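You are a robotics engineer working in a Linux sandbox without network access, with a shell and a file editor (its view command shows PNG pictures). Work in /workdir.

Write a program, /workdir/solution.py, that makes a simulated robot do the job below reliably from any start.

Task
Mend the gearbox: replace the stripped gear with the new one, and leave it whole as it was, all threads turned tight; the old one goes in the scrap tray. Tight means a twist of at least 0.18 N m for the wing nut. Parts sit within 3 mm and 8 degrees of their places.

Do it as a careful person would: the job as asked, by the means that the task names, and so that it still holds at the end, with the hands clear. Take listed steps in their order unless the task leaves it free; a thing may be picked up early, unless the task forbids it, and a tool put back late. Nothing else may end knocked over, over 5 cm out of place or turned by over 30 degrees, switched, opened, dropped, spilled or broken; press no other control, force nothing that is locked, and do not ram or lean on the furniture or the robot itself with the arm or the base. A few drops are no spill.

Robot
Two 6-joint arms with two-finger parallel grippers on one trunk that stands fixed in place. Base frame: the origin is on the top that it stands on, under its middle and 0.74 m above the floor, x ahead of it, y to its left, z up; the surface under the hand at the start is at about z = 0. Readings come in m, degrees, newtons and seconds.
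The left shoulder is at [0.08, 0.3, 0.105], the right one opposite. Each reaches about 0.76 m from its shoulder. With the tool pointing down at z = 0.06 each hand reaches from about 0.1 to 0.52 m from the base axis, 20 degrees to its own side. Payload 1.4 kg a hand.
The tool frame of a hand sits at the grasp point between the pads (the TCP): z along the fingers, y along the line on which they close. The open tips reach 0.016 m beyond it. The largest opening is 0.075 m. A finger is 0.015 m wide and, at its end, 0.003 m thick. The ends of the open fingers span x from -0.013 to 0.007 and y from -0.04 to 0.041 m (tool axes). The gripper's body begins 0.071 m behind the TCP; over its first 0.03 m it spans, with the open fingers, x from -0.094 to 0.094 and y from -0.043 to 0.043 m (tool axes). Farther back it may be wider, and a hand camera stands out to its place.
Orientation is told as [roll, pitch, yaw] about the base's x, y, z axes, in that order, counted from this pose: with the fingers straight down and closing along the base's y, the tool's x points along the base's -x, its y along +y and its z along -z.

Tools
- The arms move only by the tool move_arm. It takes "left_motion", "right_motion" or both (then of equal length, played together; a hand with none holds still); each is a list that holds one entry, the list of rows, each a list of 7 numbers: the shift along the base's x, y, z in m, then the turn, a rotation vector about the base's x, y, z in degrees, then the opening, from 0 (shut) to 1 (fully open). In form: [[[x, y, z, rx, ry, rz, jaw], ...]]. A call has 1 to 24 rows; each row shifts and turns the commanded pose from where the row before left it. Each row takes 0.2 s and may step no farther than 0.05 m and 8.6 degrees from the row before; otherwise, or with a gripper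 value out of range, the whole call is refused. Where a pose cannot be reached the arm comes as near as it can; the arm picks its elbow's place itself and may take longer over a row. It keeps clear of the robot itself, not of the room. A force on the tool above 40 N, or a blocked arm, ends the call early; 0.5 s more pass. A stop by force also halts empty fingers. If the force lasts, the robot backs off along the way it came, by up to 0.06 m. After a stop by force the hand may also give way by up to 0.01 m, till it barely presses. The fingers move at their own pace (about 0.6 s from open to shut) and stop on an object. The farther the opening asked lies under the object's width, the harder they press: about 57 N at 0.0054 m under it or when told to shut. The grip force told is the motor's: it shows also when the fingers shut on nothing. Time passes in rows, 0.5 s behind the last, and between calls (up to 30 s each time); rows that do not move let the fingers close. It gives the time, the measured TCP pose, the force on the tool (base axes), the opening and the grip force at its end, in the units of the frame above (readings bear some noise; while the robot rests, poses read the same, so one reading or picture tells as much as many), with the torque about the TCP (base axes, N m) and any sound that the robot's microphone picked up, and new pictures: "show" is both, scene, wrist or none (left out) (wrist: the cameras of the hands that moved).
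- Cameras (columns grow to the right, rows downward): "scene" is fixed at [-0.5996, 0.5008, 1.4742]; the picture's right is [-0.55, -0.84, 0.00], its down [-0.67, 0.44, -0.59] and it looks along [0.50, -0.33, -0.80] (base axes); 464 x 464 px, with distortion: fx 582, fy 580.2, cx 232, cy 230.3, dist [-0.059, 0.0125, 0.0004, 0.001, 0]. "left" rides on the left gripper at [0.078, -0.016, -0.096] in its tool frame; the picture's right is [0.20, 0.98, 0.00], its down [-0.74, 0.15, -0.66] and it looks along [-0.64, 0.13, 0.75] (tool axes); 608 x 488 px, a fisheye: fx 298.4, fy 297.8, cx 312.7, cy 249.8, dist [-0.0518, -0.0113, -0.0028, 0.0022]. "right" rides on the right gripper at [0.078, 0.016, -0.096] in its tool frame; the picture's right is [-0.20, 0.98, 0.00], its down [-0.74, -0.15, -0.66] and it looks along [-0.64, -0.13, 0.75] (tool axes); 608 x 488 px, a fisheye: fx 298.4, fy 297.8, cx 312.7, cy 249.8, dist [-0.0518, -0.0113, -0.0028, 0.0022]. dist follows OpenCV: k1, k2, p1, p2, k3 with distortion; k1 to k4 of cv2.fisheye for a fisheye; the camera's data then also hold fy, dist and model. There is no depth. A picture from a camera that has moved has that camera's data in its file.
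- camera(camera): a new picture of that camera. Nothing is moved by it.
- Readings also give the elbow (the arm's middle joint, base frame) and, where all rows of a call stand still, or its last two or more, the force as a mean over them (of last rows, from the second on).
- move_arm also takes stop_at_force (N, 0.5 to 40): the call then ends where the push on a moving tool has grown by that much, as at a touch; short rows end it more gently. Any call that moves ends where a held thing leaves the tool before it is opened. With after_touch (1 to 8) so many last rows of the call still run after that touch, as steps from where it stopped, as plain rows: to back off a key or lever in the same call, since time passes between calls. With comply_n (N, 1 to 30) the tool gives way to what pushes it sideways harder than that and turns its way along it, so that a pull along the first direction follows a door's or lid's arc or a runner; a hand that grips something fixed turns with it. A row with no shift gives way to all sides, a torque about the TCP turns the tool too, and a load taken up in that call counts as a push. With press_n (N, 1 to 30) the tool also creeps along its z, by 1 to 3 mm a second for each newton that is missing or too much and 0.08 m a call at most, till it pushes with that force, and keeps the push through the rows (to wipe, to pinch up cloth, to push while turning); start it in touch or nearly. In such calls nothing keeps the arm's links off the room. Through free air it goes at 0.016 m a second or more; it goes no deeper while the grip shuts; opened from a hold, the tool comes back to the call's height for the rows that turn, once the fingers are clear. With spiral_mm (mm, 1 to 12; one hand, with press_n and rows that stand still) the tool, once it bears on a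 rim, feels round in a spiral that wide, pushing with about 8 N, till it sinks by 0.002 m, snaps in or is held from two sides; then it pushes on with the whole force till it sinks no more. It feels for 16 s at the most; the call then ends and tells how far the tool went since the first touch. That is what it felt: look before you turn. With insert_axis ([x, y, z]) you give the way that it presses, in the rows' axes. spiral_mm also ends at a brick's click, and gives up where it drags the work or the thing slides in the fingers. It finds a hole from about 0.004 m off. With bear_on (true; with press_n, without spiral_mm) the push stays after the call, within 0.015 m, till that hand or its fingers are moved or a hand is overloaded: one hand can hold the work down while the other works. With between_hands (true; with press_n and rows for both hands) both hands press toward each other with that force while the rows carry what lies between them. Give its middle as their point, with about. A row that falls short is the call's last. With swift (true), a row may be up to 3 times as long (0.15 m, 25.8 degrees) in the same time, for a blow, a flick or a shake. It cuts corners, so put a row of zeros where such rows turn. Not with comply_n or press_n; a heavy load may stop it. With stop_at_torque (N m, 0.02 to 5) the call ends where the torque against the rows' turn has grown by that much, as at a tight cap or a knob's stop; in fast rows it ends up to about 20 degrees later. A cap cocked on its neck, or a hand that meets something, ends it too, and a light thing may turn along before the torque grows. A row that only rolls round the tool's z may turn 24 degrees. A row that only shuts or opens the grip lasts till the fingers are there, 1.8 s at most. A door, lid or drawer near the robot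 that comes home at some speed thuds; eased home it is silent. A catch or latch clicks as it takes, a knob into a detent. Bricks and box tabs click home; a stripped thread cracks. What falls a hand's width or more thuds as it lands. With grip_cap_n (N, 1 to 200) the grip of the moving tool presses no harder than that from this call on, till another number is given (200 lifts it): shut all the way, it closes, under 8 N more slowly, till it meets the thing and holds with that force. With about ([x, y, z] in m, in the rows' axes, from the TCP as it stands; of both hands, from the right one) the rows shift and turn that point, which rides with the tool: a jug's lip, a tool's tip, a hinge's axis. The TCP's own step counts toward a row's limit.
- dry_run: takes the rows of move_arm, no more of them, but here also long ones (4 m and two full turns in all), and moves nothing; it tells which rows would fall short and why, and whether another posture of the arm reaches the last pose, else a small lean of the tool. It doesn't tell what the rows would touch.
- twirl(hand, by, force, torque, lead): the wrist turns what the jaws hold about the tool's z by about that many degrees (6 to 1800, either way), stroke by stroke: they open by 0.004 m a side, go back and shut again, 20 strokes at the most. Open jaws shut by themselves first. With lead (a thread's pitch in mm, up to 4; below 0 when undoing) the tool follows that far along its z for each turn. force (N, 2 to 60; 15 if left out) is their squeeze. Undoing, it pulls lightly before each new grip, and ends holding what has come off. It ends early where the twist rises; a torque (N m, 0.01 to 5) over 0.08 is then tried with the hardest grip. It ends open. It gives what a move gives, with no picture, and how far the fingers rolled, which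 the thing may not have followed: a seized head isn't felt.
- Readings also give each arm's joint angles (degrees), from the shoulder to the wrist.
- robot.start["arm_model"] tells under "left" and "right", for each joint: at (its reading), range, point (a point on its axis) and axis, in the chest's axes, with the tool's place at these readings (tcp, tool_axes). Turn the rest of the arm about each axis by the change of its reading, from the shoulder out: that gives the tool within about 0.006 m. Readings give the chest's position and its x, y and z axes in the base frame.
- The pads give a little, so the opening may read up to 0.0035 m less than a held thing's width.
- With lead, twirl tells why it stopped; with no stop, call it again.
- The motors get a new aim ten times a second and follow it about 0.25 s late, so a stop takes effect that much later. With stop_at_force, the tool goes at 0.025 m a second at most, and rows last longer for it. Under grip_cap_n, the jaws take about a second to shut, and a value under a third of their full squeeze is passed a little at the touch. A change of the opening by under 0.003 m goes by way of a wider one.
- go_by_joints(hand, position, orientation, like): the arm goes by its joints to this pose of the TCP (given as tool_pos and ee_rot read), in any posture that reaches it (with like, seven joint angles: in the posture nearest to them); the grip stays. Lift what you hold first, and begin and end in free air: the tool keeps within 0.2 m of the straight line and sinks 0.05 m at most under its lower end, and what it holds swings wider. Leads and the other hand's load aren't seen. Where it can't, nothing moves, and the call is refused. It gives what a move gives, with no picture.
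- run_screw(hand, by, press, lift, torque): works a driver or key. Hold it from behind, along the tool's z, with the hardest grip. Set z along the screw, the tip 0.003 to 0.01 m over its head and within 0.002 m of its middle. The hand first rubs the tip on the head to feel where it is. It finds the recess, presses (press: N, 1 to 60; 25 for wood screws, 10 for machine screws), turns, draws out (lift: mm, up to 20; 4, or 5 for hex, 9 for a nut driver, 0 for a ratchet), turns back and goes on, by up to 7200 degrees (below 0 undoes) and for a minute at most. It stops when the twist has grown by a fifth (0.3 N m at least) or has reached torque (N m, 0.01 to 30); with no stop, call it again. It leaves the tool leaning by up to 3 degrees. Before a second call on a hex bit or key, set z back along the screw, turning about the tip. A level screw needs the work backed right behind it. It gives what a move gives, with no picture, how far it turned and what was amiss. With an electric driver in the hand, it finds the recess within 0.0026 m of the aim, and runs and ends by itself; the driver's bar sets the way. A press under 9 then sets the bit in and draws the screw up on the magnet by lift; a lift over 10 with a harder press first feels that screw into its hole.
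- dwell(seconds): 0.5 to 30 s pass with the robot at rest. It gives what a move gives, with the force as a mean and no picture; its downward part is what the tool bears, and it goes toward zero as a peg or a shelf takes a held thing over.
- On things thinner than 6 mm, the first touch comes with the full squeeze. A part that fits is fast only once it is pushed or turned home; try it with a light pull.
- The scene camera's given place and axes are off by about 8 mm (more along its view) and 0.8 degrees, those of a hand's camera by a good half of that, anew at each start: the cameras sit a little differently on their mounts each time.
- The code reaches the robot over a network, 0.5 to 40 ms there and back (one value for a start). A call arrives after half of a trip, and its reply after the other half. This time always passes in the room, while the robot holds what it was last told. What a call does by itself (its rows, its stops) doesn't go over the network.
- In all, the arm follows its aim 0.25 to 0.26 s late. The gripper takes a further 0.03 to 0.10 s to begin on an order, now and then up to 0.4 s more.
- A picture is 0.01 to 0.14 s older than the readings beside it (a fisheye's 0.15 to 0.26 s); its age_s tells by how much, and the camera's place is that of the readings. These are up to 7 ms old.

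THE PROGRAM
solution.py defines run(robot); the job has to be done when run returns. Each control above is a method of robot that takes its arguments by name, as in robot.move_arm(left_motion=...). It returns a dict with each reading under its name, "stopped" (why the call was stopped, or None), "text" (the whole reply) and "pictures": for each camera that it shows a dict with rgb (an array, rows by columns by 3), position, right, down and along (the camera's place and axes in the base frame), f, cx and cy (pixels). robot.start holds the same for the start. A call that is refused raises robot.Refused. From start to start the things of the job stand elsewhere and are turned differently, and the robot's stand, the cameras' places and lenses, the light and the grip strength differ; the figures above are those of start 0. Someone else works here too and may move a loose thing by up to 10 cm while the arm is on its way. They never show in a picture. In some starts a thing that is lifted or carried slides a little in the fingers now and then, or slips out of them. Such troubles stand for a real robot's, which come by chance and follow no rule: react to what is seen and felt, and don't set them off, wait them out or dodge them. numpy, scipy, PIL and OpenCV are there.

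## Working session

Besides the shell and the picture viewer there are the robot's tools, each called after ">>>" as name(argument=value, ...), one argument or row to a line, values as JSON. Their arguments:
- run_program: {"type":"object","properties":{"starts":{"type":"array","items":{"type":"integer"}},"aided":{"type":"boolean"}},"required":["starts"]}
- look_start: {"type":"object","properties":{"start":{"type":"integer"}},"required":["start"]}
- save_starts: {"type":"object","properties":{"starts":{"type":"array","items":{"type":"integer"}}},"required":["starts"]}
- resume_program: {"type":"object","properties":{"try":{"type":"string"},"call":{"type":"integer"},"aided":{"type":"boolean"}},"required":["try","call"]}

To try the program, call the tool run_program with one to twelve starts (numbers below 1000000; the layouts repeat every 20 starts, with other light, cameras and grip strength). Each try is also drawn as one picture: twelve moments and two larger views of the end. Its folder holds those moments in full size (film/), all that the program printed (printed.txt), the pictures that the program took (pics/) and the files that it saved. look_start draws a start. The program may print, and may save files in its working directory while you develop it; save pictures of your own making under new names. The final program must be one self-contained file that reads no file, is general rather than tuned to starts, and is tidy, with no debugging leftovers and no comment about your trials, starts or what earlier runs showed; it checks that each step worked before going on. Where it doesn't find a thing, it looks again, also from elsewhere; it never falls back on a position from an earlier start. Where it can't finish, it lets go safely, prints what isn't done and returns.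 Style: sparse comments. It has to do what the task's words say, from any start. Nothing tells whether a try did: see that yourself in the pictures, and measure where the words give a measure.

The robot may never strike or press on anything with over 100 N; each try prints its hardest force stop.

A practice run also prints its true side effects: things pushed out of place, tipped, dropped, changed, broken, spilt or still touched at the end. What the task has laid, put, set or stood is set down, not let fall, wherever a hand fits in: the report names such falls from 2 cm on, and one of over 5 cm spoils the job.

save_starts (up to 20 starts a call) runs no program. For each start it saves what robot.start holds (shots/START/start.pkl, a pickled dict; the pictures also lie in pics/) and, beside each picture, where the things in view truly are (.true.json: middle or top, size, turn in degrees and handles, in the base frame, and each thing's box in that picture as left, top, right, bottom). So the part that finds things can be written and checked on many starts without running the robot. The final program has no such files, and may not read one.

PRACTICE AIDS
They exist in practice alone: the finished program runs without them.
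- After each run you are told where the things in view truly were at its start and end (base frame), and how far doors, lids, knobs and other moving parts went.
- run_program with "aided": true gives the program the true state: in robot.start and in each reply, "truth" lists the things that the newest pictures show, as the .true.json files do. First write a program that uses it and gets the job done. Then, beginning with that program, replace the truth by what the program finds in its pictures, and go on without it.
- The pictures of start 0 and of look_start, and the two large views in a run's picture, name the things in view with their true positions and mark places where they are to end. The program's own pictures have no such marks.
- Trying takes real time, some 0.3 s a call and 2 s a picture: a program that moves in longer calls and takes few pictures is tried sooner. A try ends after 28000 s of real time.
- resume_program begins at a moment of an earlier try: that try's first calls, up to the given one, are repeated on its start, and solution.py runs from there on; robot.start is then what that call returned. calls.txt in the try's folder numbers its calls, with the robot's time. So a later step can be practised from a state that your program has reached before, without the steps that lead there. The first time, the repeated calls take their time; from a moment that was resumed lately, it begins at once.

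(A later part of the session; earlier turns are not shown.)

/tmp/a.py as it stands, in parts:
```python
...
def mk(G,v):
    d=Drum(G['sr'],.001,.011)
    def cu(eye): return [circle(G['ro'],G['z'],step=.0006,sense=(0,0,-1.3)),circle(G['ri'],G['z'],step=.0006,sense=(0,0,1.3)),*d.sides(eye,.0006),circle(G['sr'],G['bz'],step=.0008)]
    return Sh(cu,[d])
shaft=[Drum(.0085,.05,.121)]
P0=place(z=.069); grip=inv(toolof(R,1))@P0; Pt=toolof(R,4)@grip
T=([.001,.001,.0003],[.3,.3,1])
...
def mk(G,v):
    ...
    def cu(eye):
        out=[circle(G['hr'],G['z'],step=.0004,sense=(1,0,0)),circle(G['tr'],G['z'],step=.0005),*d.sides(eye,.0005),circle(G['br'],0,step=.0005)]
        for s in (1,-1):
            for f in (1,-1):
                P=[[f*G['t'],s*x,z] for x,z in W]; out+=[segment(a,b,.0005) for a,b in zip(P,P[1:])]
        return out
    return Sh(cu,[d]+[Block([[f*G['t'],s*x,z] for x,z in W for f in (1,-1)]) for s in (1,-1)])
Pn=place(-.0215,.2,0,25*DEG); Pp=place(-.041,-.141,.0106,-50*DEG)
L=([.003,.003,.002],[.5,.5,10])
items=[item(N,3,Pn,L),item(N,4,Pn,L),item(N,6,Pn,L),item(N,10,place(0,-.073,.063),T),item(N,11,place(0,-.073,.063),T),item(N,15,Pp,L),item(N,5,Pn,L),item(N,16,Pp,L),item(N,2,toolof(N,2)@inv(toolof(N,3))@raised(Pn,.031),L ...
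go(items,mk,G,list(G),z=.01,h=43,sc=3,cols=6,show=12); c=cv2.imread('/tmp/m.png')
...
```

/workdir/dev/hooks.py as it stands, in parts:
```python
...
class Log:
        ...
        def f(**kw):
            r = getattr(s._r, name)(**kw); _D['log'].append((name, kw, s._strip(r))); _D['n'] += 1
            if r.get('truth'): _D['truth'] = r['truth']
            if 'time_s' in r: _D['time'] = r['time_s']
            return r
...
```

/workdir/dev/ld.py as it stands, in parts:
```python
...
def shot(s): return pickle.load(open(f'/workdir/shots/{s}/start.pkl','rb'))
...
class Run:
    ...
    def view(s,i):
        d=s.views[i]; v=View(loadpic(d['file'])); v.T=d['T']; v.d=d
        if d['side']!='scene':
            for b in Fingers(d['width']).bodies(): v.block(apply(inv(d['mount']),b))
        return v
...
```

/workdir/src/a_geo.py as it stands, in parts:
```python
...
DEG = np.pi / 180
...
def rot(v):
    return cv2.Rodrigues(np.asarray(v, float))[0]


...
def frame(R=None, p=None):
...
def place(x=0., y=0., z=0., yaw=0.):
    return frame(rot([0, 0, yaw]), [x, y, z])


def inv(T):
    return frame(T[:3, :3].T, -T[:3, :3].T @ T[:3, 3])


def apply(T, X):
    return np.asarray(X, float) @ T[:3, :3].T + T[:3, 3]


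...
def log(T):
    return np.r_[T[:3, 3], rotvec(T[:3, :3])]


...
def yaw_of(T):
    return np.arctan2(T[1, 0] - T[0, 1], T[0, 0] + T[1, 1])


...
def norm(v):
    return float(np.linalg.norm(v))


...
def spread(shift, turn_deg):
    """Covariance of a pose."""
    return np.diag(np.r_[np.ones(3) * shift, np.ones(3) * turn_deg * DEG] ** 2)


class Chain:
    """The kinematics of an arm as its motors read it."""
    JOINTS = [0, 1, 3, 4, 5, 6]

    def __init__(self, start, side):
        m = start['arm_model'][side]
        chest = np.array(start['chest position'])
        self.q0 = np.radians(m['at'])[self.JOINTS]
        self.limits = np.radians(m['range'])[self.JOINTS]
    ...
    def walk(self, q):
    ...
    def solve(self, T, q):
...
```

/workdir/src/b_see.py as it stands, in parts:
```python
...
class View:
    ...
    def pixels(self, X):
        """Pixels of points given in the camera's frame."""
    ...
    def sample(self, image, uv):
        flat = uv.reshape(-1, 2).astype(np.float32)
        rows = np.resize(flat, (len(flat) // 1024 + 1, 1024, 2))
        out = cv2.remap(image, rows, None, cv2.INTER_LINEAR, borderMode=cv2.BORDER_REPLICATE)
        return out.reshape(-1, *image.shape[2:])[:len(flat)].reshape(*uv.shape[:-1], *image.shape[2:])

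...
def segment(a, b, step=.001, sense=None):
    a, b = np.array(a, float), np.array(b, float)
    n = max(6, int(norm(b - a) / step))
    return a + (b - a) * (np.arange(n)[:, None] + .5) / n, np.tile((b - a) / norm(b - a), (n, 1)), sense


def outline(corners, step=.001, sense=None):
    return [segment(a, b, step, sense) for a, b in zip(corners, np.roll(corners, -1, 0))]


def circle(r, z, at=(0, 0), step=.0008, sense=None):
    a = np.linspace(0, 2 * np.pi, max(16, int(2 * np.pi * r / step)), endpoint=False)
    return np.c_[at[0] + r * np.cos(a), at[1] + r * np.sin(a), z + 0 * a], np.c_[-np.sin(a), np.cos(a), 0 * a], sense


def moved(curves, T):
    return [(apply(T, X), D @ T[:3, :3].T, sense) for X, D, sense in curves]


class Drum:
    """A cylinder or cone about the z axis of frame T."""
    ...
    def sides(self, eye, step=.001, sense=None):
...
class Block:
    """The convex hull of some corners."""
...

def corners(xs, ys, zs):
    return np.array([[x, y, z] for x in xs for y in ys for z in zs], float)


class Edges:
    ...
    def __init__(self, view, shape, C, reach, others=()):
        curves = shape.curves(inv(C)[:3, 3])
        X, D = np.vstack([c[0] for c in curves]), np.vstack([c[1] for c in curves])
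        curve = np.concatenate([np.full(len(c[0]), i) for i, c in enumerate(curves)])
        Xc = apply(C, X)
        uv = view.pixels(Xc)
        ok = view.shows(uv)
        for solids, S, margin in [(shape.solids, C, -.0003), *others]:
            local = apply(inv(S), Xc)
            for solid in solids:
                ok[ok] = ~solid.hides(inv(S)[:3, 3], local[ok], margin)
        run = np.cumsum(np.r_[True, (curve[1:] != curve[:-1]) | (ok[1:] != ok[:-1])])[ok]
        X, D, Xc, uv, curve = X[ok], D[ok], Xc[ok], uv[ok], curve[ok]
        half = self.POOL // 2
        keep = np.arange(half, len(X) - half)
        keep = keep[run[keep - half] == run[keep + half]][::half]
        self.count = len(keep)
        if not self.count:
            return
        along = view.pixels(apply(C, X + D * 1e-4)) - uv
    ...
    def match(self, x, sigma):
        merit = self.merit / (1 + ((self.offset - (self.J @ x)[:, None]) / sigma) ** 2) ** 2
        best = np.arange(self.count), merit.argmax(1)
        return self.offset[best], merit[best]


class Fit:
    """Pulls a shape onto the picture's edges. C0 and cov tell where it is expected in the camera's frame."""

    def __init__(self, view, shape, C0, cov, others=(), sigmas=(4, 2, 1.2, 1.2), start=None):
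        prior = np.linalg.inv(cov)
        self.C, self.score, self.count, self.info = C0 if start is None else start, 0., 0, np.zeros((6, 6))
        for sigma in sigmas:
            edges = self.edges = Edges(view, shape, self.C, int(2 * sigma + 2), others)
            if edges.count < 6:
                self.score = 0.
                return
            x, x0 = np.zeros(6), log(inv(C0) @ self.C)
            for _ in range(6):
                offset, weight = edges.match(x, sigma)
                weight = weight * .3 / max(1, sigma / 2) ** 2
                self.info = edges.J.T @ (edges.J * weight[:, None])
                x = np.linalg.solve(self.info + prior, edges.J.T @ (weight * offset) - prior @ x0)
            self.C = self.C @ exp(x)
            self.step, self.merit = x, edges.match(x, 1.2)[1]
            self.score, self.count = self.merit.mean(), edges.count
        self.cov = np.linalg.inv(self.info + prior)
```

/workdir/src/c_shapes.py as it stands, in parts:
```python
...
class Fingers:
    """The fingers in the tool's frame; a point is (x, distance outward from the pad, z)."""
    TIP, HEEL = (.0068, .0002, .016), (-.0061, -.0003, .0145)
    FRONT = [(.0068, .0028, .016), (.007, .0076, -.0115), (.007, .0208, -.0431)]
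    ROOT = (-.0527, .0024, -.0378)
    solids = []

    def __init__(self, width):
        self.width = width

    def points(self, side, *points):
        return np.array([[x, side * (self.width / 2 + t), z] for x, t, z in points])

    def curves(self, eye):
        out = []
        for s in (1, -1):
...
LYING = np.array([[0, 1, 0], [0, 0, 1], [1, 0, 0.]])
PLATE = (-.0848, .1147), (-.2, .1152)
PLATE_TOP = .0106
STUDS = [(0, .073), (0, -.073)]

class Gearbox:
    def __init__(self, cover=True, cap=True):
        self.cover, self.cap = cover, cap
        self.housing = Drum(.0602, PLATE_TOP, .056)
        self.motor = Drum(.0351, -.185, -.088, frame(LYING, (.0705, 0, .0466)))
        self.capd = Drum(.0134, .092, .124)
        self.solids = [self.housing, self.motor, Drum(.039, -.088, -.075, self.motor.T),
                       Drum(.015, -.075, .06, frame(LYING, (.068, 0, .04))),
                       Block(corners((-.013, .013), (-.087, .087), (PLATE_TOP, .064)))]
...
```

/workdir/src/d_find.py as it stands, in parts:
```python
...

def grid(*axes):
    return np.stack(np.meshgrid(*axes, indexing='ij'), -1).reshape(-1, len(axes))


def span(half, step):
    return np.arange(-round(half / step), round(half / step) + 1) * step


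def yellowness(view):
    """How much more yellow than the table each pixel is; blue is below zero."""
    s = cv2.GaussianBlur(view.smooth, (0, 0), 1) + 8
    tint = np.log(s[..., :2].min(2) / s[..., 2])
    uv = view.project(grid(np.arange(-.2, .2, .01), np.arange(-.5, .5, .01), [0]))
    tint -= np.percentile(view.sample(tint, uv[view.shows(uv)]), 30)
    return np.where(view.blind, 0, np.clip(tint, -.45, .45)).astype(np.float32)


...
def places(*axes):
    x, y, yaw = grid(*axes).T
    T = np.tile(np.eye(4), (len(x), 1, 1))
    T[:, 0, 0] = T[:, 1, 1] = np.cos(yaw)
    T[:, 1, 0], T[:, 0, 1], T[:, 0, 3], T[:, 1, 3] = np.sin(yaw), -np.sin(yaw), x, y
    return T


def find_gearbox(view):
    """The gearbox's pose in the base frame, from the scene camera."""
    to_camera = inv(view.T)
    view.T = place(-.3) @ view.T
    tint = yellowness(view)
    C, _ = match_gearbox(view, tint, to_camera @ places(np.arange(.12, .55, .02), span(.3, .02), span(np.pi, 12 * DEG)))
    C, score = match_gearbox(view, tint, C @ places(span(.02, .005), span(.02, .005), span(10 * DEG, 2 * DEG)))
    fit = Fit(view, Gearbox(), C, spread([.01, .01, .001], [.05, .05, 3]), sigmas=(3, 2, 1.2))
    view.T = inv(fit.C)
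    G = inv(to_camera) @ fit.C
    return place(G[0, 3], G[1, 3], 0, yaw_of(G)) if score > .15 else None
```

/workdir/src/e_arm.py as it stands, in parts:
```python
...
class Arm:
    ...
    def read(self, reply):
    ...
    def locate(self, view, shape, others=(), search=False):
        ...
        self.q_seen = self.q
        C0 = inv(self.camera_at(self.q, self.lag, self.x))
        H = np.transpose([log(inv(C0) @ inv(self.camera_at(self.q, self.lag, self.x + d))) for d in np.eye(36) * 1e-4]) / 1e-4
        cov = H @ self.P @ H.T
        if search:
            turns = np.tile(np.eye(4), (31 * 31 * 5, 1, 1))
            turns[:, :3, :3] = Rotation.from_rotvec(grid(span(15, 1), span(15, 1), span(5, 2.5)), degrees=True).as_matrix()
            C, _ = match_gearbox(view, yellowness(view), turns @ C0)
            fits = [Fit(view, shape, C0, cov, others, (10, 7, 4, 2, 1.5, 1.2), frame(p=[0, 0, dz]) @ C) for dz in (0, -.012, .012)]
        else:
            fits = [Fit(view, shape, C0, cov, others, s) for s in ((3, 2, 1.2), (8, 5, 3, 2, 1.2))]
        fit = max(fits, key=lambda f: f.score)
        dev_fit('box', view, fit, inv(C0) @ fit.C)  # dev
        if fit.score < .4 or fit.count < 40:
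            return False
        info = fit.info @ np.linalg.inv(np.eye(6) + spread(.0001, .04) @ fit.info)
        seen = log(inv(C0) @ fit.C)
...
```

View /tmp/m.png

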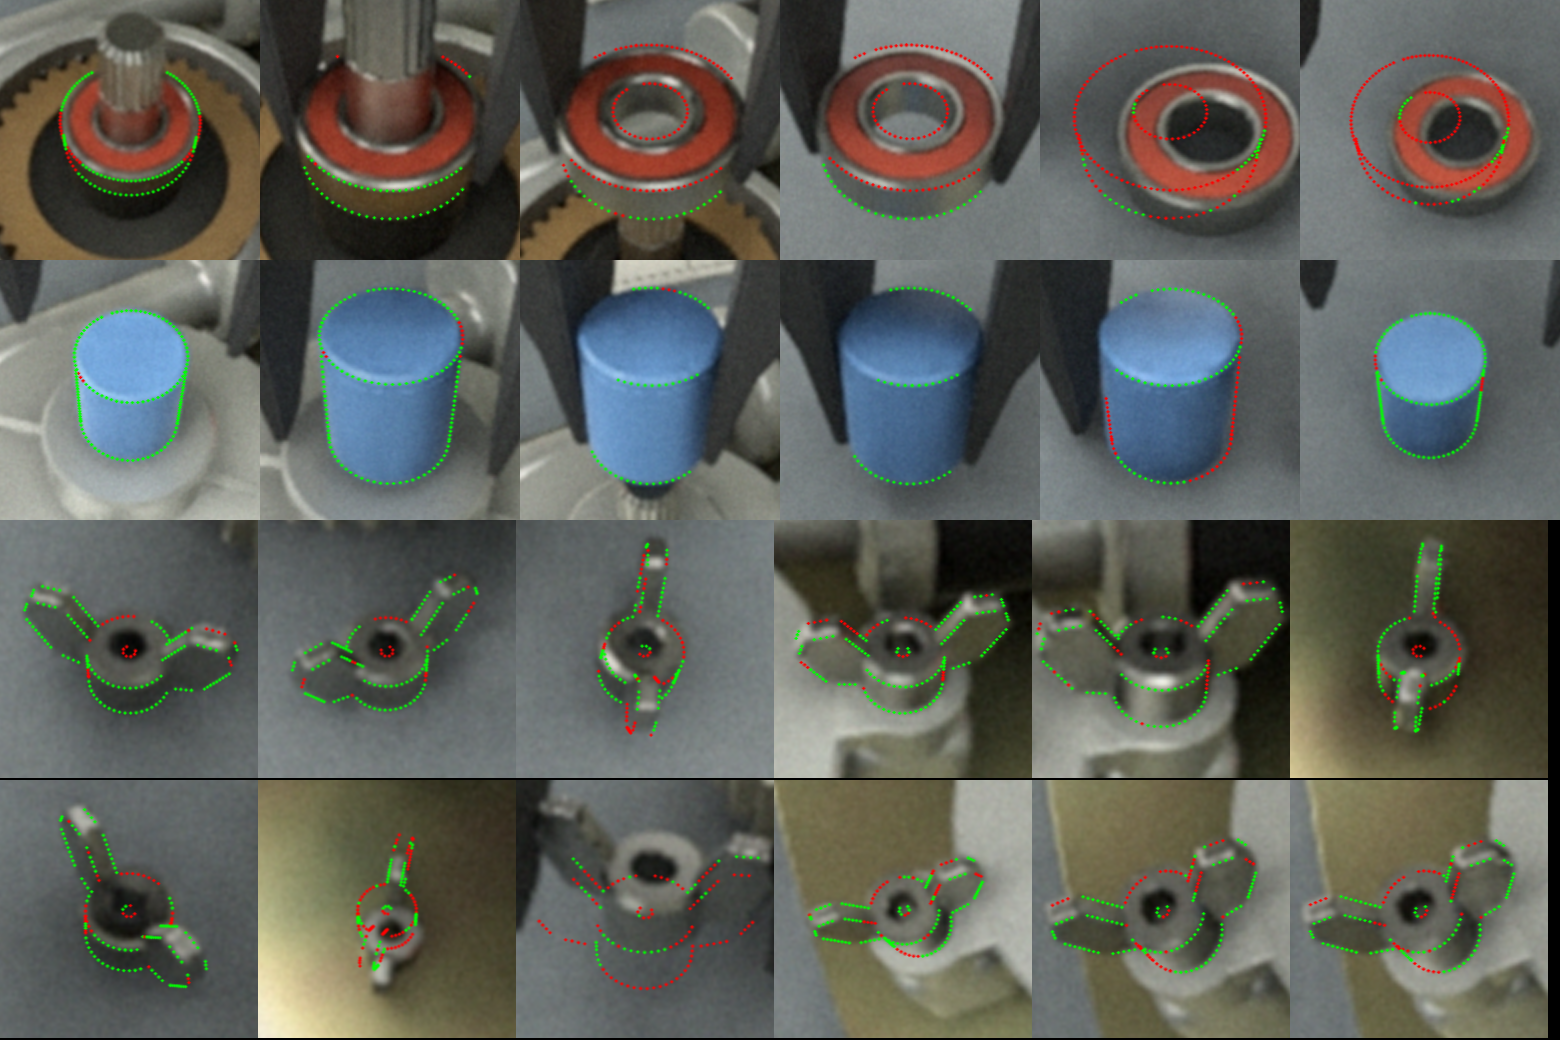

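```bash
cd /workdir; sed -i "s/sense=(0,0,-1.3)/sense=(0,0,1.31)/; s/sense=(0,0,1.3))/sense=(0,0,-1.3))/; s/sense=(1,0,0))/sense=(-1,0,0))/; s/place(-.041,-.141,.0106,-50\*DEG)/place(-.0415,-.1415,.0106,-50*DEG)/; s/item(N,16,Pp,L),item(N,2,toolof(N,2)@inv(toolof(N,3))@raised(Pn,.031),L)/item(N,16,place(-.0435,-.1465,.0106,-50*DEG),L)/; s/Pt=toolof(R,4)@grip/Pt=place(.0595,.334,.004)/" /tmp/a.py; python /tmp/a.py | grep -v 006_
```

```text
0.8527808041359527
ro=17.43(0.07) ri=11.48(0.06) z=12.50(0.35) sr=19.93(0.11) bz=1.39(0.43)
{0: (0.92, 861), 1: (0.9, 565), 2: (0.6, 54), 3: (0.5, 54), 4: (0.72, 407)}
('011_start2', 11) [-0.1 -0.6 69.   0.  -0.  -0. ] 0.88
('012_start2', 1) [ 0.1 -0.3 69.1 -0.   0.   0. ] 0.91
('012_start2', 2) [  0.7  -0.  129.9  -0.2  -0.1  -0.2] 0.83
('012_start2', 3) [ 58.8 336.4 120.    0.3  -1.   59.3] 0.88
('012_start2', 4) [ 58.8 333.8   3.2   0.3  -0.4   0. ] 0.84
('012_start2', 5) [ 58.8 332.7   3.8   0.3   0.    0. ] 0.9
('012_start2', 0) [ 0.2 -0.2 69.1 -0.1  0.   0. ] 0.87
('012_start2', 6) [ 56.2 330.8   4.1   0.1   0.    0. ] 0.81
('011_start2', 10) [ 0.2 -0.7 69.   0.   0.  -0. ] 0.82
('011_start2', 12) [-0.3 -0.4 69.  -0.  -0.   0. ] 0.85
('011_start2', 13) [-0.2 -0.6 69.   0.  -0.  -0. ] 0.87
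('011_start2', 14) [-0.5  0.3 68.8 -0.  -0.  -0. ] 0.78
0.7969664766014898
tr=13.52(0.07) z=32.10(0.29) sr=13.46(0.14) br=13.61(0.12) bz=1.49(0.41)
{0: (0.78, 621), 1: (0.71, 152), 2: (0.82, 144), 3: (0.81, 295)}
0.6387580078503038
hr=3.19(0.08) z=10.75(0.40) tr=8.16(0.07) br=7.58(0.19) x0=5.74(1.52) z0=10.78(2.60) x1=11.07(0.39) z1=20.06(0.63) x2=17.17(0.43) z2=20.03(0.63) x3=18.82(0.29) z3=14.65(0.71) x4=13.90(0.59) z4=5.22(0.96) x5=7.51(2.84) z5=2.93(1.27) t=1.83(0.06)
{0: (0.75, 253), 1: (0.61, 404), 2: (0.48, 52), 3: (0.42, 69), 4: (0.64, 197), 5: (0.7, 95), 6: (0.54, 44), 7: (0.55, 29), 8: (0.74, 24), 9: (0.3, 8), 10: (0.54, 93), 11: (0.74, 44), 12: (0.78, 38), 13: (0.79, 69), 14: (0.87, 32), 15: (0.54, 93), 16: (0.5, 44), 17: (0.75, 34), 18: (0.59, 25), 19: (0.35, 11), 20: (0.6, 90), 21: (0.84, 44), 22: (0.46, 39), 23: (0.76, 76), 24: (0.64, 37)}
('009_start2', 3) [-23.7 201.    0.8  -0.    0.   24.1] 0.71
('009_start2', 4) [-21.4 200.6  -0.7  -0.    0.   23.8] 0.66
('009_start2', 6) [-22.4 200.1   0.1   0.    0.   23.9] 0.57
('009_start2', 10) [  0.  -73.2  63.    0.   -0.   -0.3] 0.72
('009_start2', 11) [  0.8 -73.2  63.1  -0.   -0.    0.1] 0.62
('009_start2', 15) [ -41.5 -141.2   10.7   -0.     0.1  -50.7] 0.65
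('009_start2', 5) [-21.4 202.1   1.   -0.1   0.1  25.1] 0.57
('009_start2', 16) [ -44.3 -146.7    9.6    0.     0.   -49.6] 0.55
```

View /tmp/m.png

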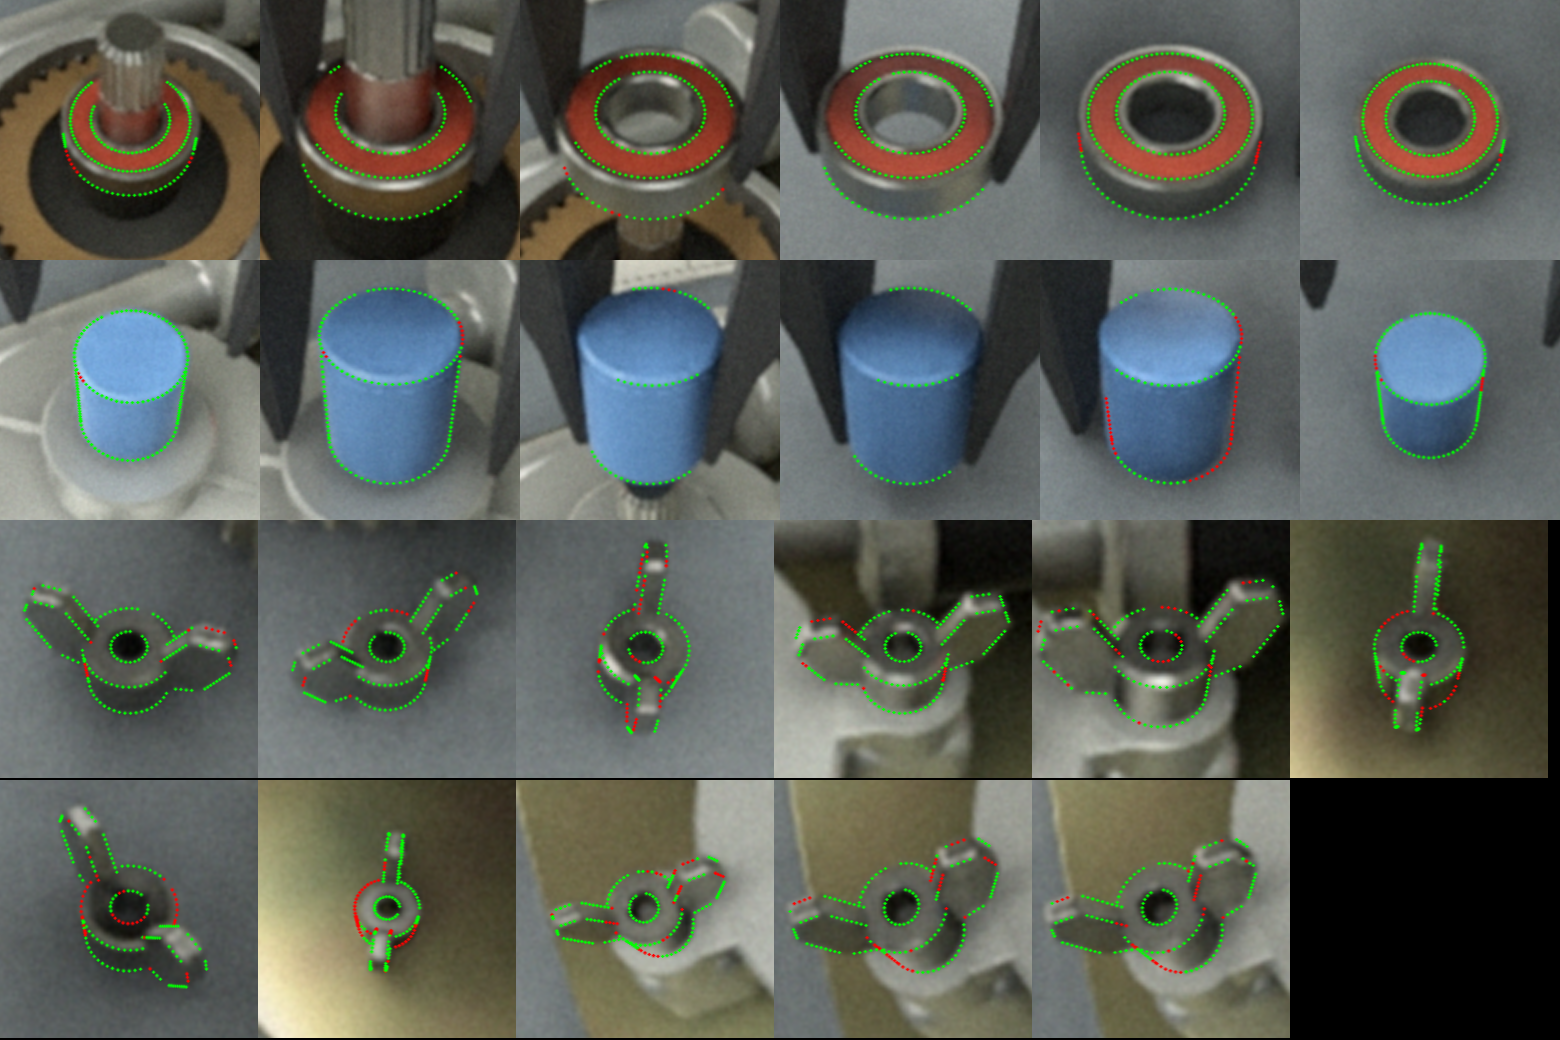

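```bash
cd /workdir; cat > /tmp/a.py <<'E'
exec(open('dev/ld.py').read())
import io
st=shot(2)
def aims(run,mark):
    class U(pickle.Unpickler):
        def persistent_load(s,k): return None if k=='robot' else globals()[k]
    arms=U(open(mark,'rb')).load(); R=Run(run); out={'left':[],'right':[]}
    for name,kw,r in R.log[1:]:
        if name!='move_arm': continue
        for s,A in arms.items():
            if s+'_motion' not in kw: continue
            for row in kw[s+'_motion'][0]: A.aim=frame(rot(np.radians(row[3:6]))@A.aim[:3,:3],A.aim[:3,3]+row[:3])
            A.q_aim=A.chain.solve(A.aim,A.q_aim); A.read(r); J=A.chain.walk(A.q)[1]
            out[s].append(np.r_[A.q_aim-A.q,J.T@np.r_[r[s+'_force'],r[s+'_moment']],A.width,J[2],len(kw[s+'_motion'][0]),r[s+'_force']])
    return out
o=aims('012_start2','runs/011_start2/mark_open_300.pkl'); o2=aims('011_start2','runs/009_start2/mark_nut2_259.pkl')
for s in o:
    D=np.array(o[s]+o2[s]); print(s,len(D))
    for j in range(6):
        p=np.polyfit(D[:,j],D[:,6+j],1); print(j,p.round(3),'res',np.std(D[:,6+j]-np.polyval(p,D[:,j])).round(3),'range',np.degrees([D[:,j].min(),D[:,j].max()]).round(2))
for d in o['right']: print(np.degrees(d[:6]).round(2),d[6:12].round(2),d[12].round(4),d[14:17].round(2),d[-3:])
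E
python /tmp/a.py
```

```text
left 51
0 [-21.055  -0.06 ] res 0.174 range [-0.87  0.77]
1 [1.568 0.169] res 0.7 range [-1.03  2.  ]
2 [-67.397  -1.008] res 0.523 range [-2.72  1.07]
3 [28.946 -0.11 ] res 0.628 range [-1.14  2.04]
4 [-10.584   0.067] res 0.109 range [-1.66  0.81]
5 [-2.682 -0.035] res 0.08 range [-1.22  0.95]
right 20
0 [-38.516  -0.052] res 0.265 range [-0.39  0.34]
1 [-50.444  -0.041] res 1.897 range [-1.63  1.76]
2 [-82.322   0.114] res 0.994 range [-2.6   2.66]
3 [21.666  0.444] res 0.983 range [-5.08  3.1 ]
4 [-6.859 -0.003] res 0.095 range [-0.74  0.93]
5 [-4.664 -0.003] res 0.038 range [-1.14  0.8 ]
[ 0.02  0.77 -0.15  0.74  0.47 -0.69] [-0.27  1.13  2.04  2.14  0.07  0.01] 0.0597 [-0.45 -0.27 -0.04] [-4.1 -7.6 -3.8]
[-0.38 -1.19  1.32 -1.6   0.46  0.34] [ 0.47 -1.94 -2.73 -1.7  -0.14  0.02] 0.0597 [-0.45 -0.29 -0.04] [2.8 6.2 4. ]
[ 0.18  1.44  1.07 -1.32  0.55 -1.14] [ 0.05 -2.69 -2.01 -0.47 -0.02  0.12] 0.0597 [-0.45 -0.29 -0.04] [0.4 1.3 6.1]
[-0.14  1.69 -1.09  1.04  0.59 -1.07] [ 0.46  0.15  1.19  1.19 -0.21  0.12] 0.0597 [-0.45 -0.29 -0.04] [-3.5 -3.5  0.1]
[-0.01  1.61 -0.6   0.84  0.78 -0.13] [ 0.06  0.68  2.05  1.74 -0.05  0.02] 0.0597 [-0.45 -0.29 -0.04] [-4.  -6.1 -1.1]
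[ 0.16  1.64  1.64 -1.8   0.9   0.71] [-0.54 -2.8  -2.04 -0.45 -0.   -0.05] 0.0597 [-0.45 -0.29 -0.04] [1.7 0.3 6.3]
[-0.11  1.69  1.83 -2.11  0.93  0.8 ] [-0.06 -2.72 -1.43  0.12 -0.16 -0.04] 0.0597 [-0.45 -0.29 -0.04] [-0.5 -1.4  6.2]
[-0.13  1.76  2.01 -2.48  0.91  0.75] [ 0.22 -4.9  -4.19 -1.44 -0.26 -0.06] 0.0597 [-0.45 -0.29 -0.04] [ 2.4  4.1 10.8]
[-0.14  0.42  0.69 -0.81  0.27 -0.11] [-0.42 -1.88 -1.42 -0.38  0.03 -0.05] 0.0597 [-0.45 -0.29 -0.04] [1.3 0.2 4.1]
[-0.15  0.41  0.75 -0.87  0.3  -0.02] [-0.22 -0.7  -0.1   0.3   0.01 -0.04] 0.0376 [-0.45 -0.29 -0.04] [-0.4 -1.7  1.6]
[-0.34 -0.13 -2.6   3.1   0.4  -0.77] [ 0.45  3.94  4.1   2.02 -0.13  0.13] 0.0376 [-0.45 -0.29 -0.03] [-5.1 -5.9 -8.5]
[-0.15 -0.74 -0.44 -0.4   0.24  0.23] [ 0.31  3.18  3.06  2.2  -0.11  0.01] 0.0376 [-0.45 -0.25 -0.02] [-5.1 -6.9 -8.1]
[-0.25 -1.63  0.14 -0.35 -0.74 -0.6 ] [-0.05  0.58 -0.41 -1.01  0.08 -0.02] 0.0376 [-0.24 -0.27 -0.02] [ 3.9  1.  -2. ]
[ 0.34  0.11 -0.07 -1.93 -0.59  0.52] [-0.1   0.51  0.52  0.12  0.12 -0.05] 0.0376 [-0.25 -0.26 -0.03] [ 0.2 -0.4 -1.7]
[ 0.29  1.69  2.66 -5.08  0.39 -1.14] [-0.35 -3.22 -3.35 -0.   -0.09  0.11] 0.0376 [-0.25 -0.27 -0.03] [-0.2 -1.2 14.4]
[ 0.07  0.18  0.1  -0.75  0.22 -0.1 ] [-0.49 -0.59 -1.3  -0.39  0.21 -0.07] 0.0376 [-0.25 -0.27 -0.03] [ 2.9 -1.1  2.9]
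[ 0.14  0.1   0.21 -0.88  0.21 -0.13] [ 0.06 -0.02 -0.17 -0.14 -0.06 -0.  ] 0.0597 [-0.25 -0.27 -0.03] [ 0.5  0.3 -0.1]
[-0.14 -0.39 -1.    0.71 -0.47 -0.38] [ 0.08  0.5   0.83  0.24 -0.02  0.05] 0.0597 [-0.25 -0.29 -0.04] [-1.   0.2 -2.3]
[ 0.13  1.69 -2.45  1.7  -0.42 -0.72] [ 0.11  1.22  2.35  1.58 -0.04  0.02] 0.0597 [-0.36 -0.26 -0.02] [-3.8 -5.1 -4.4]
[-0.39 -0.89  0.75  0.55  0.39 -0.54] [-0.12 -0.24 -1.59 -1.23  0.02  0.07] 0.0597 [-0.22 -0.22  0.03] [4.8 1.7 1.9]
```

```bash
cd /workdir; python - <<'E'
s=open('src/b_see.py').read()
s=s.replace('''def circle(r, z, at=(0, 0), step=.0008, sense=None):
    a = np.linspace(0, 2 * np.pi, max(16, int(2 * np.pi * r / step)), endpoint=False)
''','''def circle(r, z, at=(0, 0), step=.0008, sense=None, arc=(0, 360)):
    a = np.linspace(*arc, max(16, int((arc[1] - arc[0]) * DEG * r / step)), endpoint=False) * DEG
''')
s=s.replace('''def corners(xs, ys, zs):''','''class Placed:
    """A shape at pose T."""

    def __init__(self, shape, T):
        self.shape, self.T = shape, T

    def curves(self, eye):
        return moved(self.shape.curves(apply(inv(self.T), eye)), self.T)

    def hides(self, eye, X, margin):
        eye, X = apply(inv(self.T), eye), apply(inv(self.T), X)
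        return np.any([solid.hides(eye, X, margin) for solid in self.shape.solids], 0)


def corners(xs, ys, zs):''')
s=s.replace('''        for solids, S, margin in [(shape.solids, C, -.0003), *others]:
            local = apply(inv(S), Xc)
            for solid in solids:
                ok[ok] = ~solid.hides(inv(S)[:3, 3], local[ok], margin)
''','''        for solid, margin in [(Placed(shape, C), -.0003), *((other, .0005) for other in others)]:
            ok[ok] = ~solid.hides(np.zeros(3), Xc[ok], margin)
''')
s=s.replace('''    """Pulls a shape onto the picture's edges. C0 and cov tell where it is expected in the camera's frame."""''','''    """Pulls a shape onto the picture's edges. In the camera's frame, C0 and cov tell where it is expected
    and others are what may hide it."""''')
s=s.replace("self.C, self.score, self.count, self.info = C0 if start is None else start, 0., 0, np.zeros((6, 6))","self.C, self.score, self.count, self.cov = C0 if start is None else start, 0., 0, cov")
s=s.replace("self.step, self.merit = x, edges.match(x, 1.2)[1]","self.merit = edges.match(x, 1.2)[1]")
open('src/b_see.py','w').write(s)
s=open('src/c_shapes.py').read()
s=s.replace("    solids = []\n\n    def __init__(self, width)","    solids = [Drum(.001, -.2, -.199)]\n\n    def __init__(self, width)") if False else s
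i=s.index('class Gearbox:')
s=s[:i]+'''SHAFT_TOP, STUD_TOP = .1212, .07
DARKER, REDDER, BLUER = np.array([-1, 0, 0]), np.array([0, 0, 1.3]), np.array([0, -1.3, 0])


class Gearbox:
    """The housing on its plate, with the parts that sit on it."""

    def __init__(self, parts=()):
        self.parts = [Placed(part, part.seat) for part in parts]
        self.covered = any(isinstance(part, Cover) for part in parts)
        self.housing, self.shaft = Drum(.0602, PLATE_TOP, .05), Drum(.0084, .03, SHAFT_TOP - .003)
        self.motor = Drum(.0351, -.185, -.088, frame(LYING, (.0705, 0, .0466)))
        self.solids = [self.housing, self.shaft, self.motor, Drum(.039, -.088, -.075, self.motor.T),
                       Drum(.015, -.075, .06, frame(LYING, (.068, 0, .04))), Drum(.061, .05, .056),
                       Block(corners((-.012, .012), (-.085, .085), (PLATE_TOP, .055))), *self.parts]
        self.solids += [Drum(.003, .055, STUD_TOP, place(*at)) for at in STUDS]

    def curves(self, eye):
        (x0, x1), (y0, y1) = PLATE
        rim = np.array([(x0, y0), (x1, y0), (x1, y1), (x0, y1)])
        out = []
        for a, b in zip(rim, np.roll(rim, -1, 0)):
            z = .0066 if np.array([b[1] - a[1], a[0] - b[0]]) @ (eye[:2] - a) > 0 else PLATE_TOP
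            out.append(segment([*a, z], [*b, z], .002, -BLUER))
        out += [circle(.0602, PLATE_TOP, step=.0019), *self.housing.sides(eye, .0015), *self.motor.sides(eye, .002),
                *moved([circle(.0351, -.185, step=.0022)], self.motor.T),
                *outline(corners((.06, .0808), (-.1681, -.1071), [.0832])[[0, 2, 3, 1]], .0014),
                *self.shaft.sides(eye), circle(.0063, SHAFT_TOP, step=.0005)]
        if not self.covered:
            out += [circle(r, .056, step=.0014) for r in (.061, .054)]
            out += [circle(.0115, .056, at, .0007) for at in STUDS]
        return out + [curve for part in self.parts if part.shape.landmark for curve in part.curves(eye)]


class Part:
    """A loose part: its frame lies at the middle of its underside, and it looks the same after a turn of period.

    It is held with the TCP at height grasp, where the fingers read width.
    """
    period, landmark, weight = 0., True, 0.

    def __init__(self, name, seat):
        self.name, self.seat, self.pose = name, seat, seat


class Cap(Part):
    height, radius, grasp, width, opening = .032, .0135, .022, .0254, .05
    solids = [Drum(.0135, 0, .032)]

    def curves(self, eye):
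        return [circle(.0135, .032, step=.0007), circle(.0135, .0013, step=.0007, sense=BLUER),
                *self.solids[0].sides(eye, .0008, BLUER)]


class Nut(Part):
    height, radius, grasp, width, opening = .02, .019, .019, .0139, .04
    period, landmark = np.pi, False
    WING = [(.007, .0115), (.011, .02), (.0172, .02), (.0188, .0147), (.0139, .0052), (.008, .003)]
    solids = [Drum(.0079, 0, .0107), Block([[x, y, z] for y, z in WING for x in (-.0018, .0018)]),
              Block([[x, -y, z] for y, z in WING for x in (-.0018, .0018)])]

    def curves(self, eye):
        out = [circle(.0032, .0107, step=.0003, sense=DARKER), circle(.0081, .0107, step=.0005),
               circle(.0077, 0, step=.0005), *self.solids[0].sides(eye, .0005)]
        for x, s in grid((-.0018, .0018), (-1, 1)):
            P = [[x, s * y, z] for y, z in self.WING]
            out += [segment(a, b, .0005) for a, b in zip(P, P[1:])]
        return out


class Cover(Part):
    height, radius, grasp, width, opening = .0312, .085, .03, .0505, .075
    period, weight = np.pi, 1.5
    solids = [Drum(.0254, .008, .0312), Drum(.0604, 0, .008), *[Drum(.012, 0, .0077, place(*at)) for at in STUDS]]

    def curves(self, eye):
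        out = [circle(.0254, .0312), circle(.00925, .0312, step=.0006), circle(.0254, .0082), *self.solids[0].sides(eye)]
        for turn, at in zip((0, 180), STUDS):
            out += [circle(.0604, .008, step=.0013, arc=(turn - 78, turn + 78)),
                    circle(.0121, .008, at, .0007, arc=(turn - 25, turn + 205)), circle(.0036, .008, at, .0005)]
        return out


class Bearing(Part):
    height, radius, grasp, width, opening = .012, .02, .0185, .0383, .06
    solids = [Drum(.02, 0, .012)]

    def curves(self, eye):
        return [circle(.0174, .0124, step=.0006, sense=REDDER), circle(.0115, .0124, step=.0006, sense=-REDDER),
                circle(.02, .0013), *self.solids[0].sides(eye, .0006)]


class Gear(Part):
    height, radius, grasp, width, opening = .036, .05, .038, .0376, .058
    period, weight = np.pi / 3, 4.
    solids = [Drum(.019, .014, .0355), Drum(.048, 0, .014)]

    def curves(self, eye):
        bore = [[.013 * np.cos(a), .013 * np.sin(a), .036] for a in np.arange(6) * self.period]
        return [circle(.0341, .016, step=.001, sense=DARKER), circle(.0495, .016, step=.00155), circle(.019, .0357),
                circle(.019, .014), *self.solids[0].sides(eye, .0008), *outline(bore, .0005, DARKER)]


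'''
open('src/c_shapes.py','w').write(s)
s=open('src/d_find.py').read()
a=s.index('def grid('); b=s.index('def yellowness')
helpers=s[a:b]; s=s[:a]+s[b:]
s=s.replace("def find_gearbox(view):","def find_gearbox(view, shape):").replace("Fit(view, Gearbox(), C","Fit(view, shape, C")
s+='''def edge_field(view, blur):
    """Each pixel's edge strength, as a complex number whose angle is twice that of the edge."""
    tones = cv2.GaussianBlur(view.tones, (0, 0), .8)
    g = (cv2.Sobel(tones, -1, 1, 0) + 1j * cv2.Sobel(tones, -1, 0, 1)) / (8 * (tones[..., :1] + 25))
    field = (g ** 2).sum(2) / ((np.abs(g) ** 2).sum(2) + .025 ** 2) * (view.blind == 0)
    return cv2.GaussianBlur(np.dstack([field.real, field.imag]).astype(np.float32), (0, 0), blur)


def match_edges(view, shape, poses, step, count):
    """Rates world poses, about step apart, by how well the picture has edges where the shape's would be."""
    middle = poses[len(poses) // 2, :3, 3]
    field = edge_field(view, max(.5, .4 * step * view.f[0] / norm(middle - view.T[:3, 3])))
    turns, which = np.unique(poses[:, :3, :3].round(4), axis=0, return_inverse=True)
    scores, to_camera = np.zeros(len(poses)), inv(view.T)
    for i, R in enumerate(turns):
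        eye = R.T @ (view.T[:3, 3] - middle)
        X, D = (np.vstack(column) for column in list(zip(*shape.curves(eye)))[:2])
        seen = np.flatnonzero(~Placed(shape, np.eye(4)).hides(eye, X, -.0003))
        seen = seen[np.linspace(0, len(seen) - 1, count).astype(int)]
        these = which.ravel() == i
        P = apply(to_camera, X[seen] @ R.T + poses[these, None, :3, 3]).astype(np.float32)
        uv = view.pixels(P)
        along = (view.pixels(P + D[seen] @ (to_camera[:3, :3] @ R).T * .001) - uv) @ [1, 1j]
        scores[these] = -((view.sample(field, uv) @ [1, -1j]) * (along / np.abs(along)) ** 2).real.mean(1)
    return scores


def on_bench(poses):
    """Sets these poses down on the table or the plate."""
    (x0, x1), (y0, y1) = PLATE
    x, y = poses[..., 0, 3], poses[..., 1, 3]
    poses[..., 2, 3] += PLATE_TOP * ((x > x0) & (x < x1) & (y > y0) & (y < y1))
    return poses


def find_part(view, part, near, reach, others=()):
    """The best fit of an upright part that stands within reach of a point."""
    step = max(.002, part.radius / 14)
    yaws = np.arange(0, part.period, 15 * DEG) if isinstance(part, Nut) else [0]
    poses = on_bench(places(near[0] + span(reach, step), near[1] + span(reach, step), yaws))
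    scores, fits = match_edges(view, part, poses, step, 90), []
    for _ in range(2 if reach < .03 else 6):
        x, y = poses[scores.argmax(), :2, 3]
        scores[np.hypot(poses[:, 0, 3] - x, poses[:, 1, 3] - y) < .007] = -1
        close = on_bench(places(x + span(step, step / 2), y + span(step, step / 2), np.arange(0, part.period + 1e-6, 5 * DEG)))
        C = inv(view.T) @ close[match_edges(view, part, close, step / 2, 250).argmax()]
        fits.append(Fit(view, part, C, spread([.004, .004, .003], [.7, .7, 6 if part.period else .01]), others, (3, 2, 1.2, 1.2)))
    return max(fits, key=lambda fit: fit.score * min(1, fit.count / 60))


'''
open('src/d_find.py','w').write(s)
s=open('src/a_geo.py').read()
s=s.replace('class Chain:',helpers+'class Chain:')
open('src/a_geo.py','w').write(s)
E
cat > /tmp/a.py <<'E'
exec(open('dev/ld.py').read())
R=Run('012_start2'); Q=Run('011_start2'); N=Run('009_start2'); S=Run('006_start2')
I=np.eye(4); rng=np.random.default_rng(0)
cases=[(Gear,(.061,.193),[(R,7),(R,8),(R,9),(R,21),(N,7)]),(Cover,(-.174,.378),[(Q,7),(Q,8),(Q,9),(R,6)]),(Bearing,(.056,.33),[(R,4),(R,5),(R,6),(R,7),(R,8)]),(Cap,(-.05,.295),[(S,13),(S,14),(R,6),(N,4),(Q,9)]),(Nut,(-.024,.199),[(N,3),(N,4),(N,5),(N,6),(R,7),(R,8),(R,9),(N,7)]),(Nut,(-.041,-.141),[(N,15),(N,16),(R,22),(Q,0)])]
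for P,p,vs in cases:
    for r,i in vs:
        v=r.view(i); t=time.time(); near=np.array(p)+rng.uniform(-.07,.07,2); f=find_part(v,P('x',I),near,.11); T=v.T@f.C; t=time.time()-t
        g=find_part(v,P('x',I),np.array(p)+[0,.25 if p[1]<.25 and p[1]>0 else -.25],.11)
        print(P.__name__,r.dir[-10:],i,((T[:3,3]-[*p,0])*1000).round(1),round(yaw_of(T)/DEG),'score %.2f n %d t %.1f dist %.2f| false %.2f %d'%(f.score,f.count,t,norm(v.T[:3,3]-[*p,0]),g.score,g.count))
E
python /tmp/a.py
```

```text
Gear 012_start2 7 [1.4 1.2 1.7] 36 score 0.71 n 396 t 0.5 dist 0.21| false 0.20 357
Gear 012_start2 8 [3.  0.3 2.6] 37 score 0.68 n 375 t 0.5 dist 0.18| false 0.14 356
Gear 012_start2 9 [0.9 0.3 1.5] 36 score 0.70 n 397 t 0.5 dist 0.25| false 0.13 391
Gear 012_start2 21 [ 1.6  2.2 -0.6] 32 score 0.76 n 378 t 0.6 dist 0.35| false 0.20 366
Gear 009_start2 7 [1.1 1.3 0.3] 36 score 0.77 n 381 t 0.6 dist 0.28| false 0.05 362
Cover 011_start2 7 [3.1 5.8 3. ] 60 score 0.64 n 409 t 0.8 dist 0.14| false 0.16 80
Cover 011_start2 8 [3.  4.6 3.1] 60 score 0.71 n 429 t 0.8 dist 0.19| false 0.28 52
Cover 011_start2 9 [2.  0.9 3.8] 60 score 0.72 n 434 t 0.9 dist 0.25| false 0.32 53
Cover 012_start2 6 [44.9 -4.7  0.2] 15 score 0.22 n 103 t 0.6 dist 0.29| false 0.34 42
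Bearing 012_start2 4 [2.9 3.8 3.1] 0 score 0.82 n 199 t 0.6 dist 0.14| false 0.23 71
Bearing 012_start2 5 [2.9 2.7 3.8] 0 score 0.88 n 199 t 0.5 dist 0.17| false 0.16 202
Bearing 012_start2 6 [0.3 0.9 4. ] 0 score 0.78 n 199 t 0.6 dist 0.23| false 0.13 201
Bearing 012_start2 7 [2.3 1.8 1.7] 0 score 0.85 n 202 t 0.5 dist 0.26| false 0.15 201
Bearing 012_start2 8 [4.  3.5 0.7] 0 score 0.89 n 61 t 0.5 dist 0.26| false 0.10 200
Cap 006_start2 13 [0.6 4.2 2.9] 0 score 0.83 n 98 t 0.5 dist 0.14| false 0.24 126
Cap 006_start2 14 [-0.7  3.8  2.8] 0 score 0.86 n 124 t 0.6 dist 0.18| false 0.22 126
Cap 012_start2 6 [-0.6  1.1  0.3] 0 score 0.81 n 63 t 0.5 dist 0.22| false 0.33 62
Cap 009_start2 4 [2.9 2.7 2.3] 0 score 0.88 n 124 t 0.6 dist 0.18| false 0.25 126
Cap 011_start2 9 [3.7 0.4 2.7] 0 score 0.91 n 126 t 0.5 dist 0.28| false 0.00 0
Nut 009_start2 3 [0.1 1.8 1.4] 24 score 0.69 n 180 t 3.5 dist 0.17| false 0.22 165
Nut 009_start2 4 [ 2.8  1.6 -0.8] 24 score 0.66 n 174 t 5.1 dist 0.17| false 0.14 198
Nut 009_start2 5 [2.5 3.  1.4] 25 score 0.54 n 174 t 4.8 dist 0.16| false 0.55 42
Nut 009_start2 6 [1.6 1.1 0.4] 24 score 0.58 n 176 t 4.9 dist 0.18| false 0.16 39
Nut 012_start2 7 [ 1.3  2.8 -4.2] 24 score 0.56 n 184 t 3.6 dist 0.19| false 0.32 168
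Nut 012_start2 8 [ 2.8  2.7 -1.4] 24 score 0.48 n 178 t 4.4 dist 0.17| false 0.40 167
Nut 012_start2 9 [ 1.4 -0.6 -3.1] 24 score 0.55 n 191 t 4.0 dist 0.23| false 0.31 180
Nut 009_start2 7 [ 0.7  1.5 -0.4] 24 score 0.64 n 175 t 5.2 dist 0.25| false 0.10 169
Nut 009_start2 15 [-19.6 -60.6  -0.9] 88 score 0.43 n 208 t 7.3 dist 0.18| false 0.72 28
Nut 009_start2 16 [-14.9 -67.    0.1] 90 score 0.46 n 207 t 3.5 dist 0.25| false 0.41 67
Nut 012_start2 22 [-1.1 -2.7  7.9] 130 score 0.57 n 168 t 4.2 dist 0.33| false 0.27 168
Nut 011_start2 0 [-0.1 -0.3  8.8] 129 score 0.59 n 179 t 5.6 dist 0.27| false 0.38 83
```

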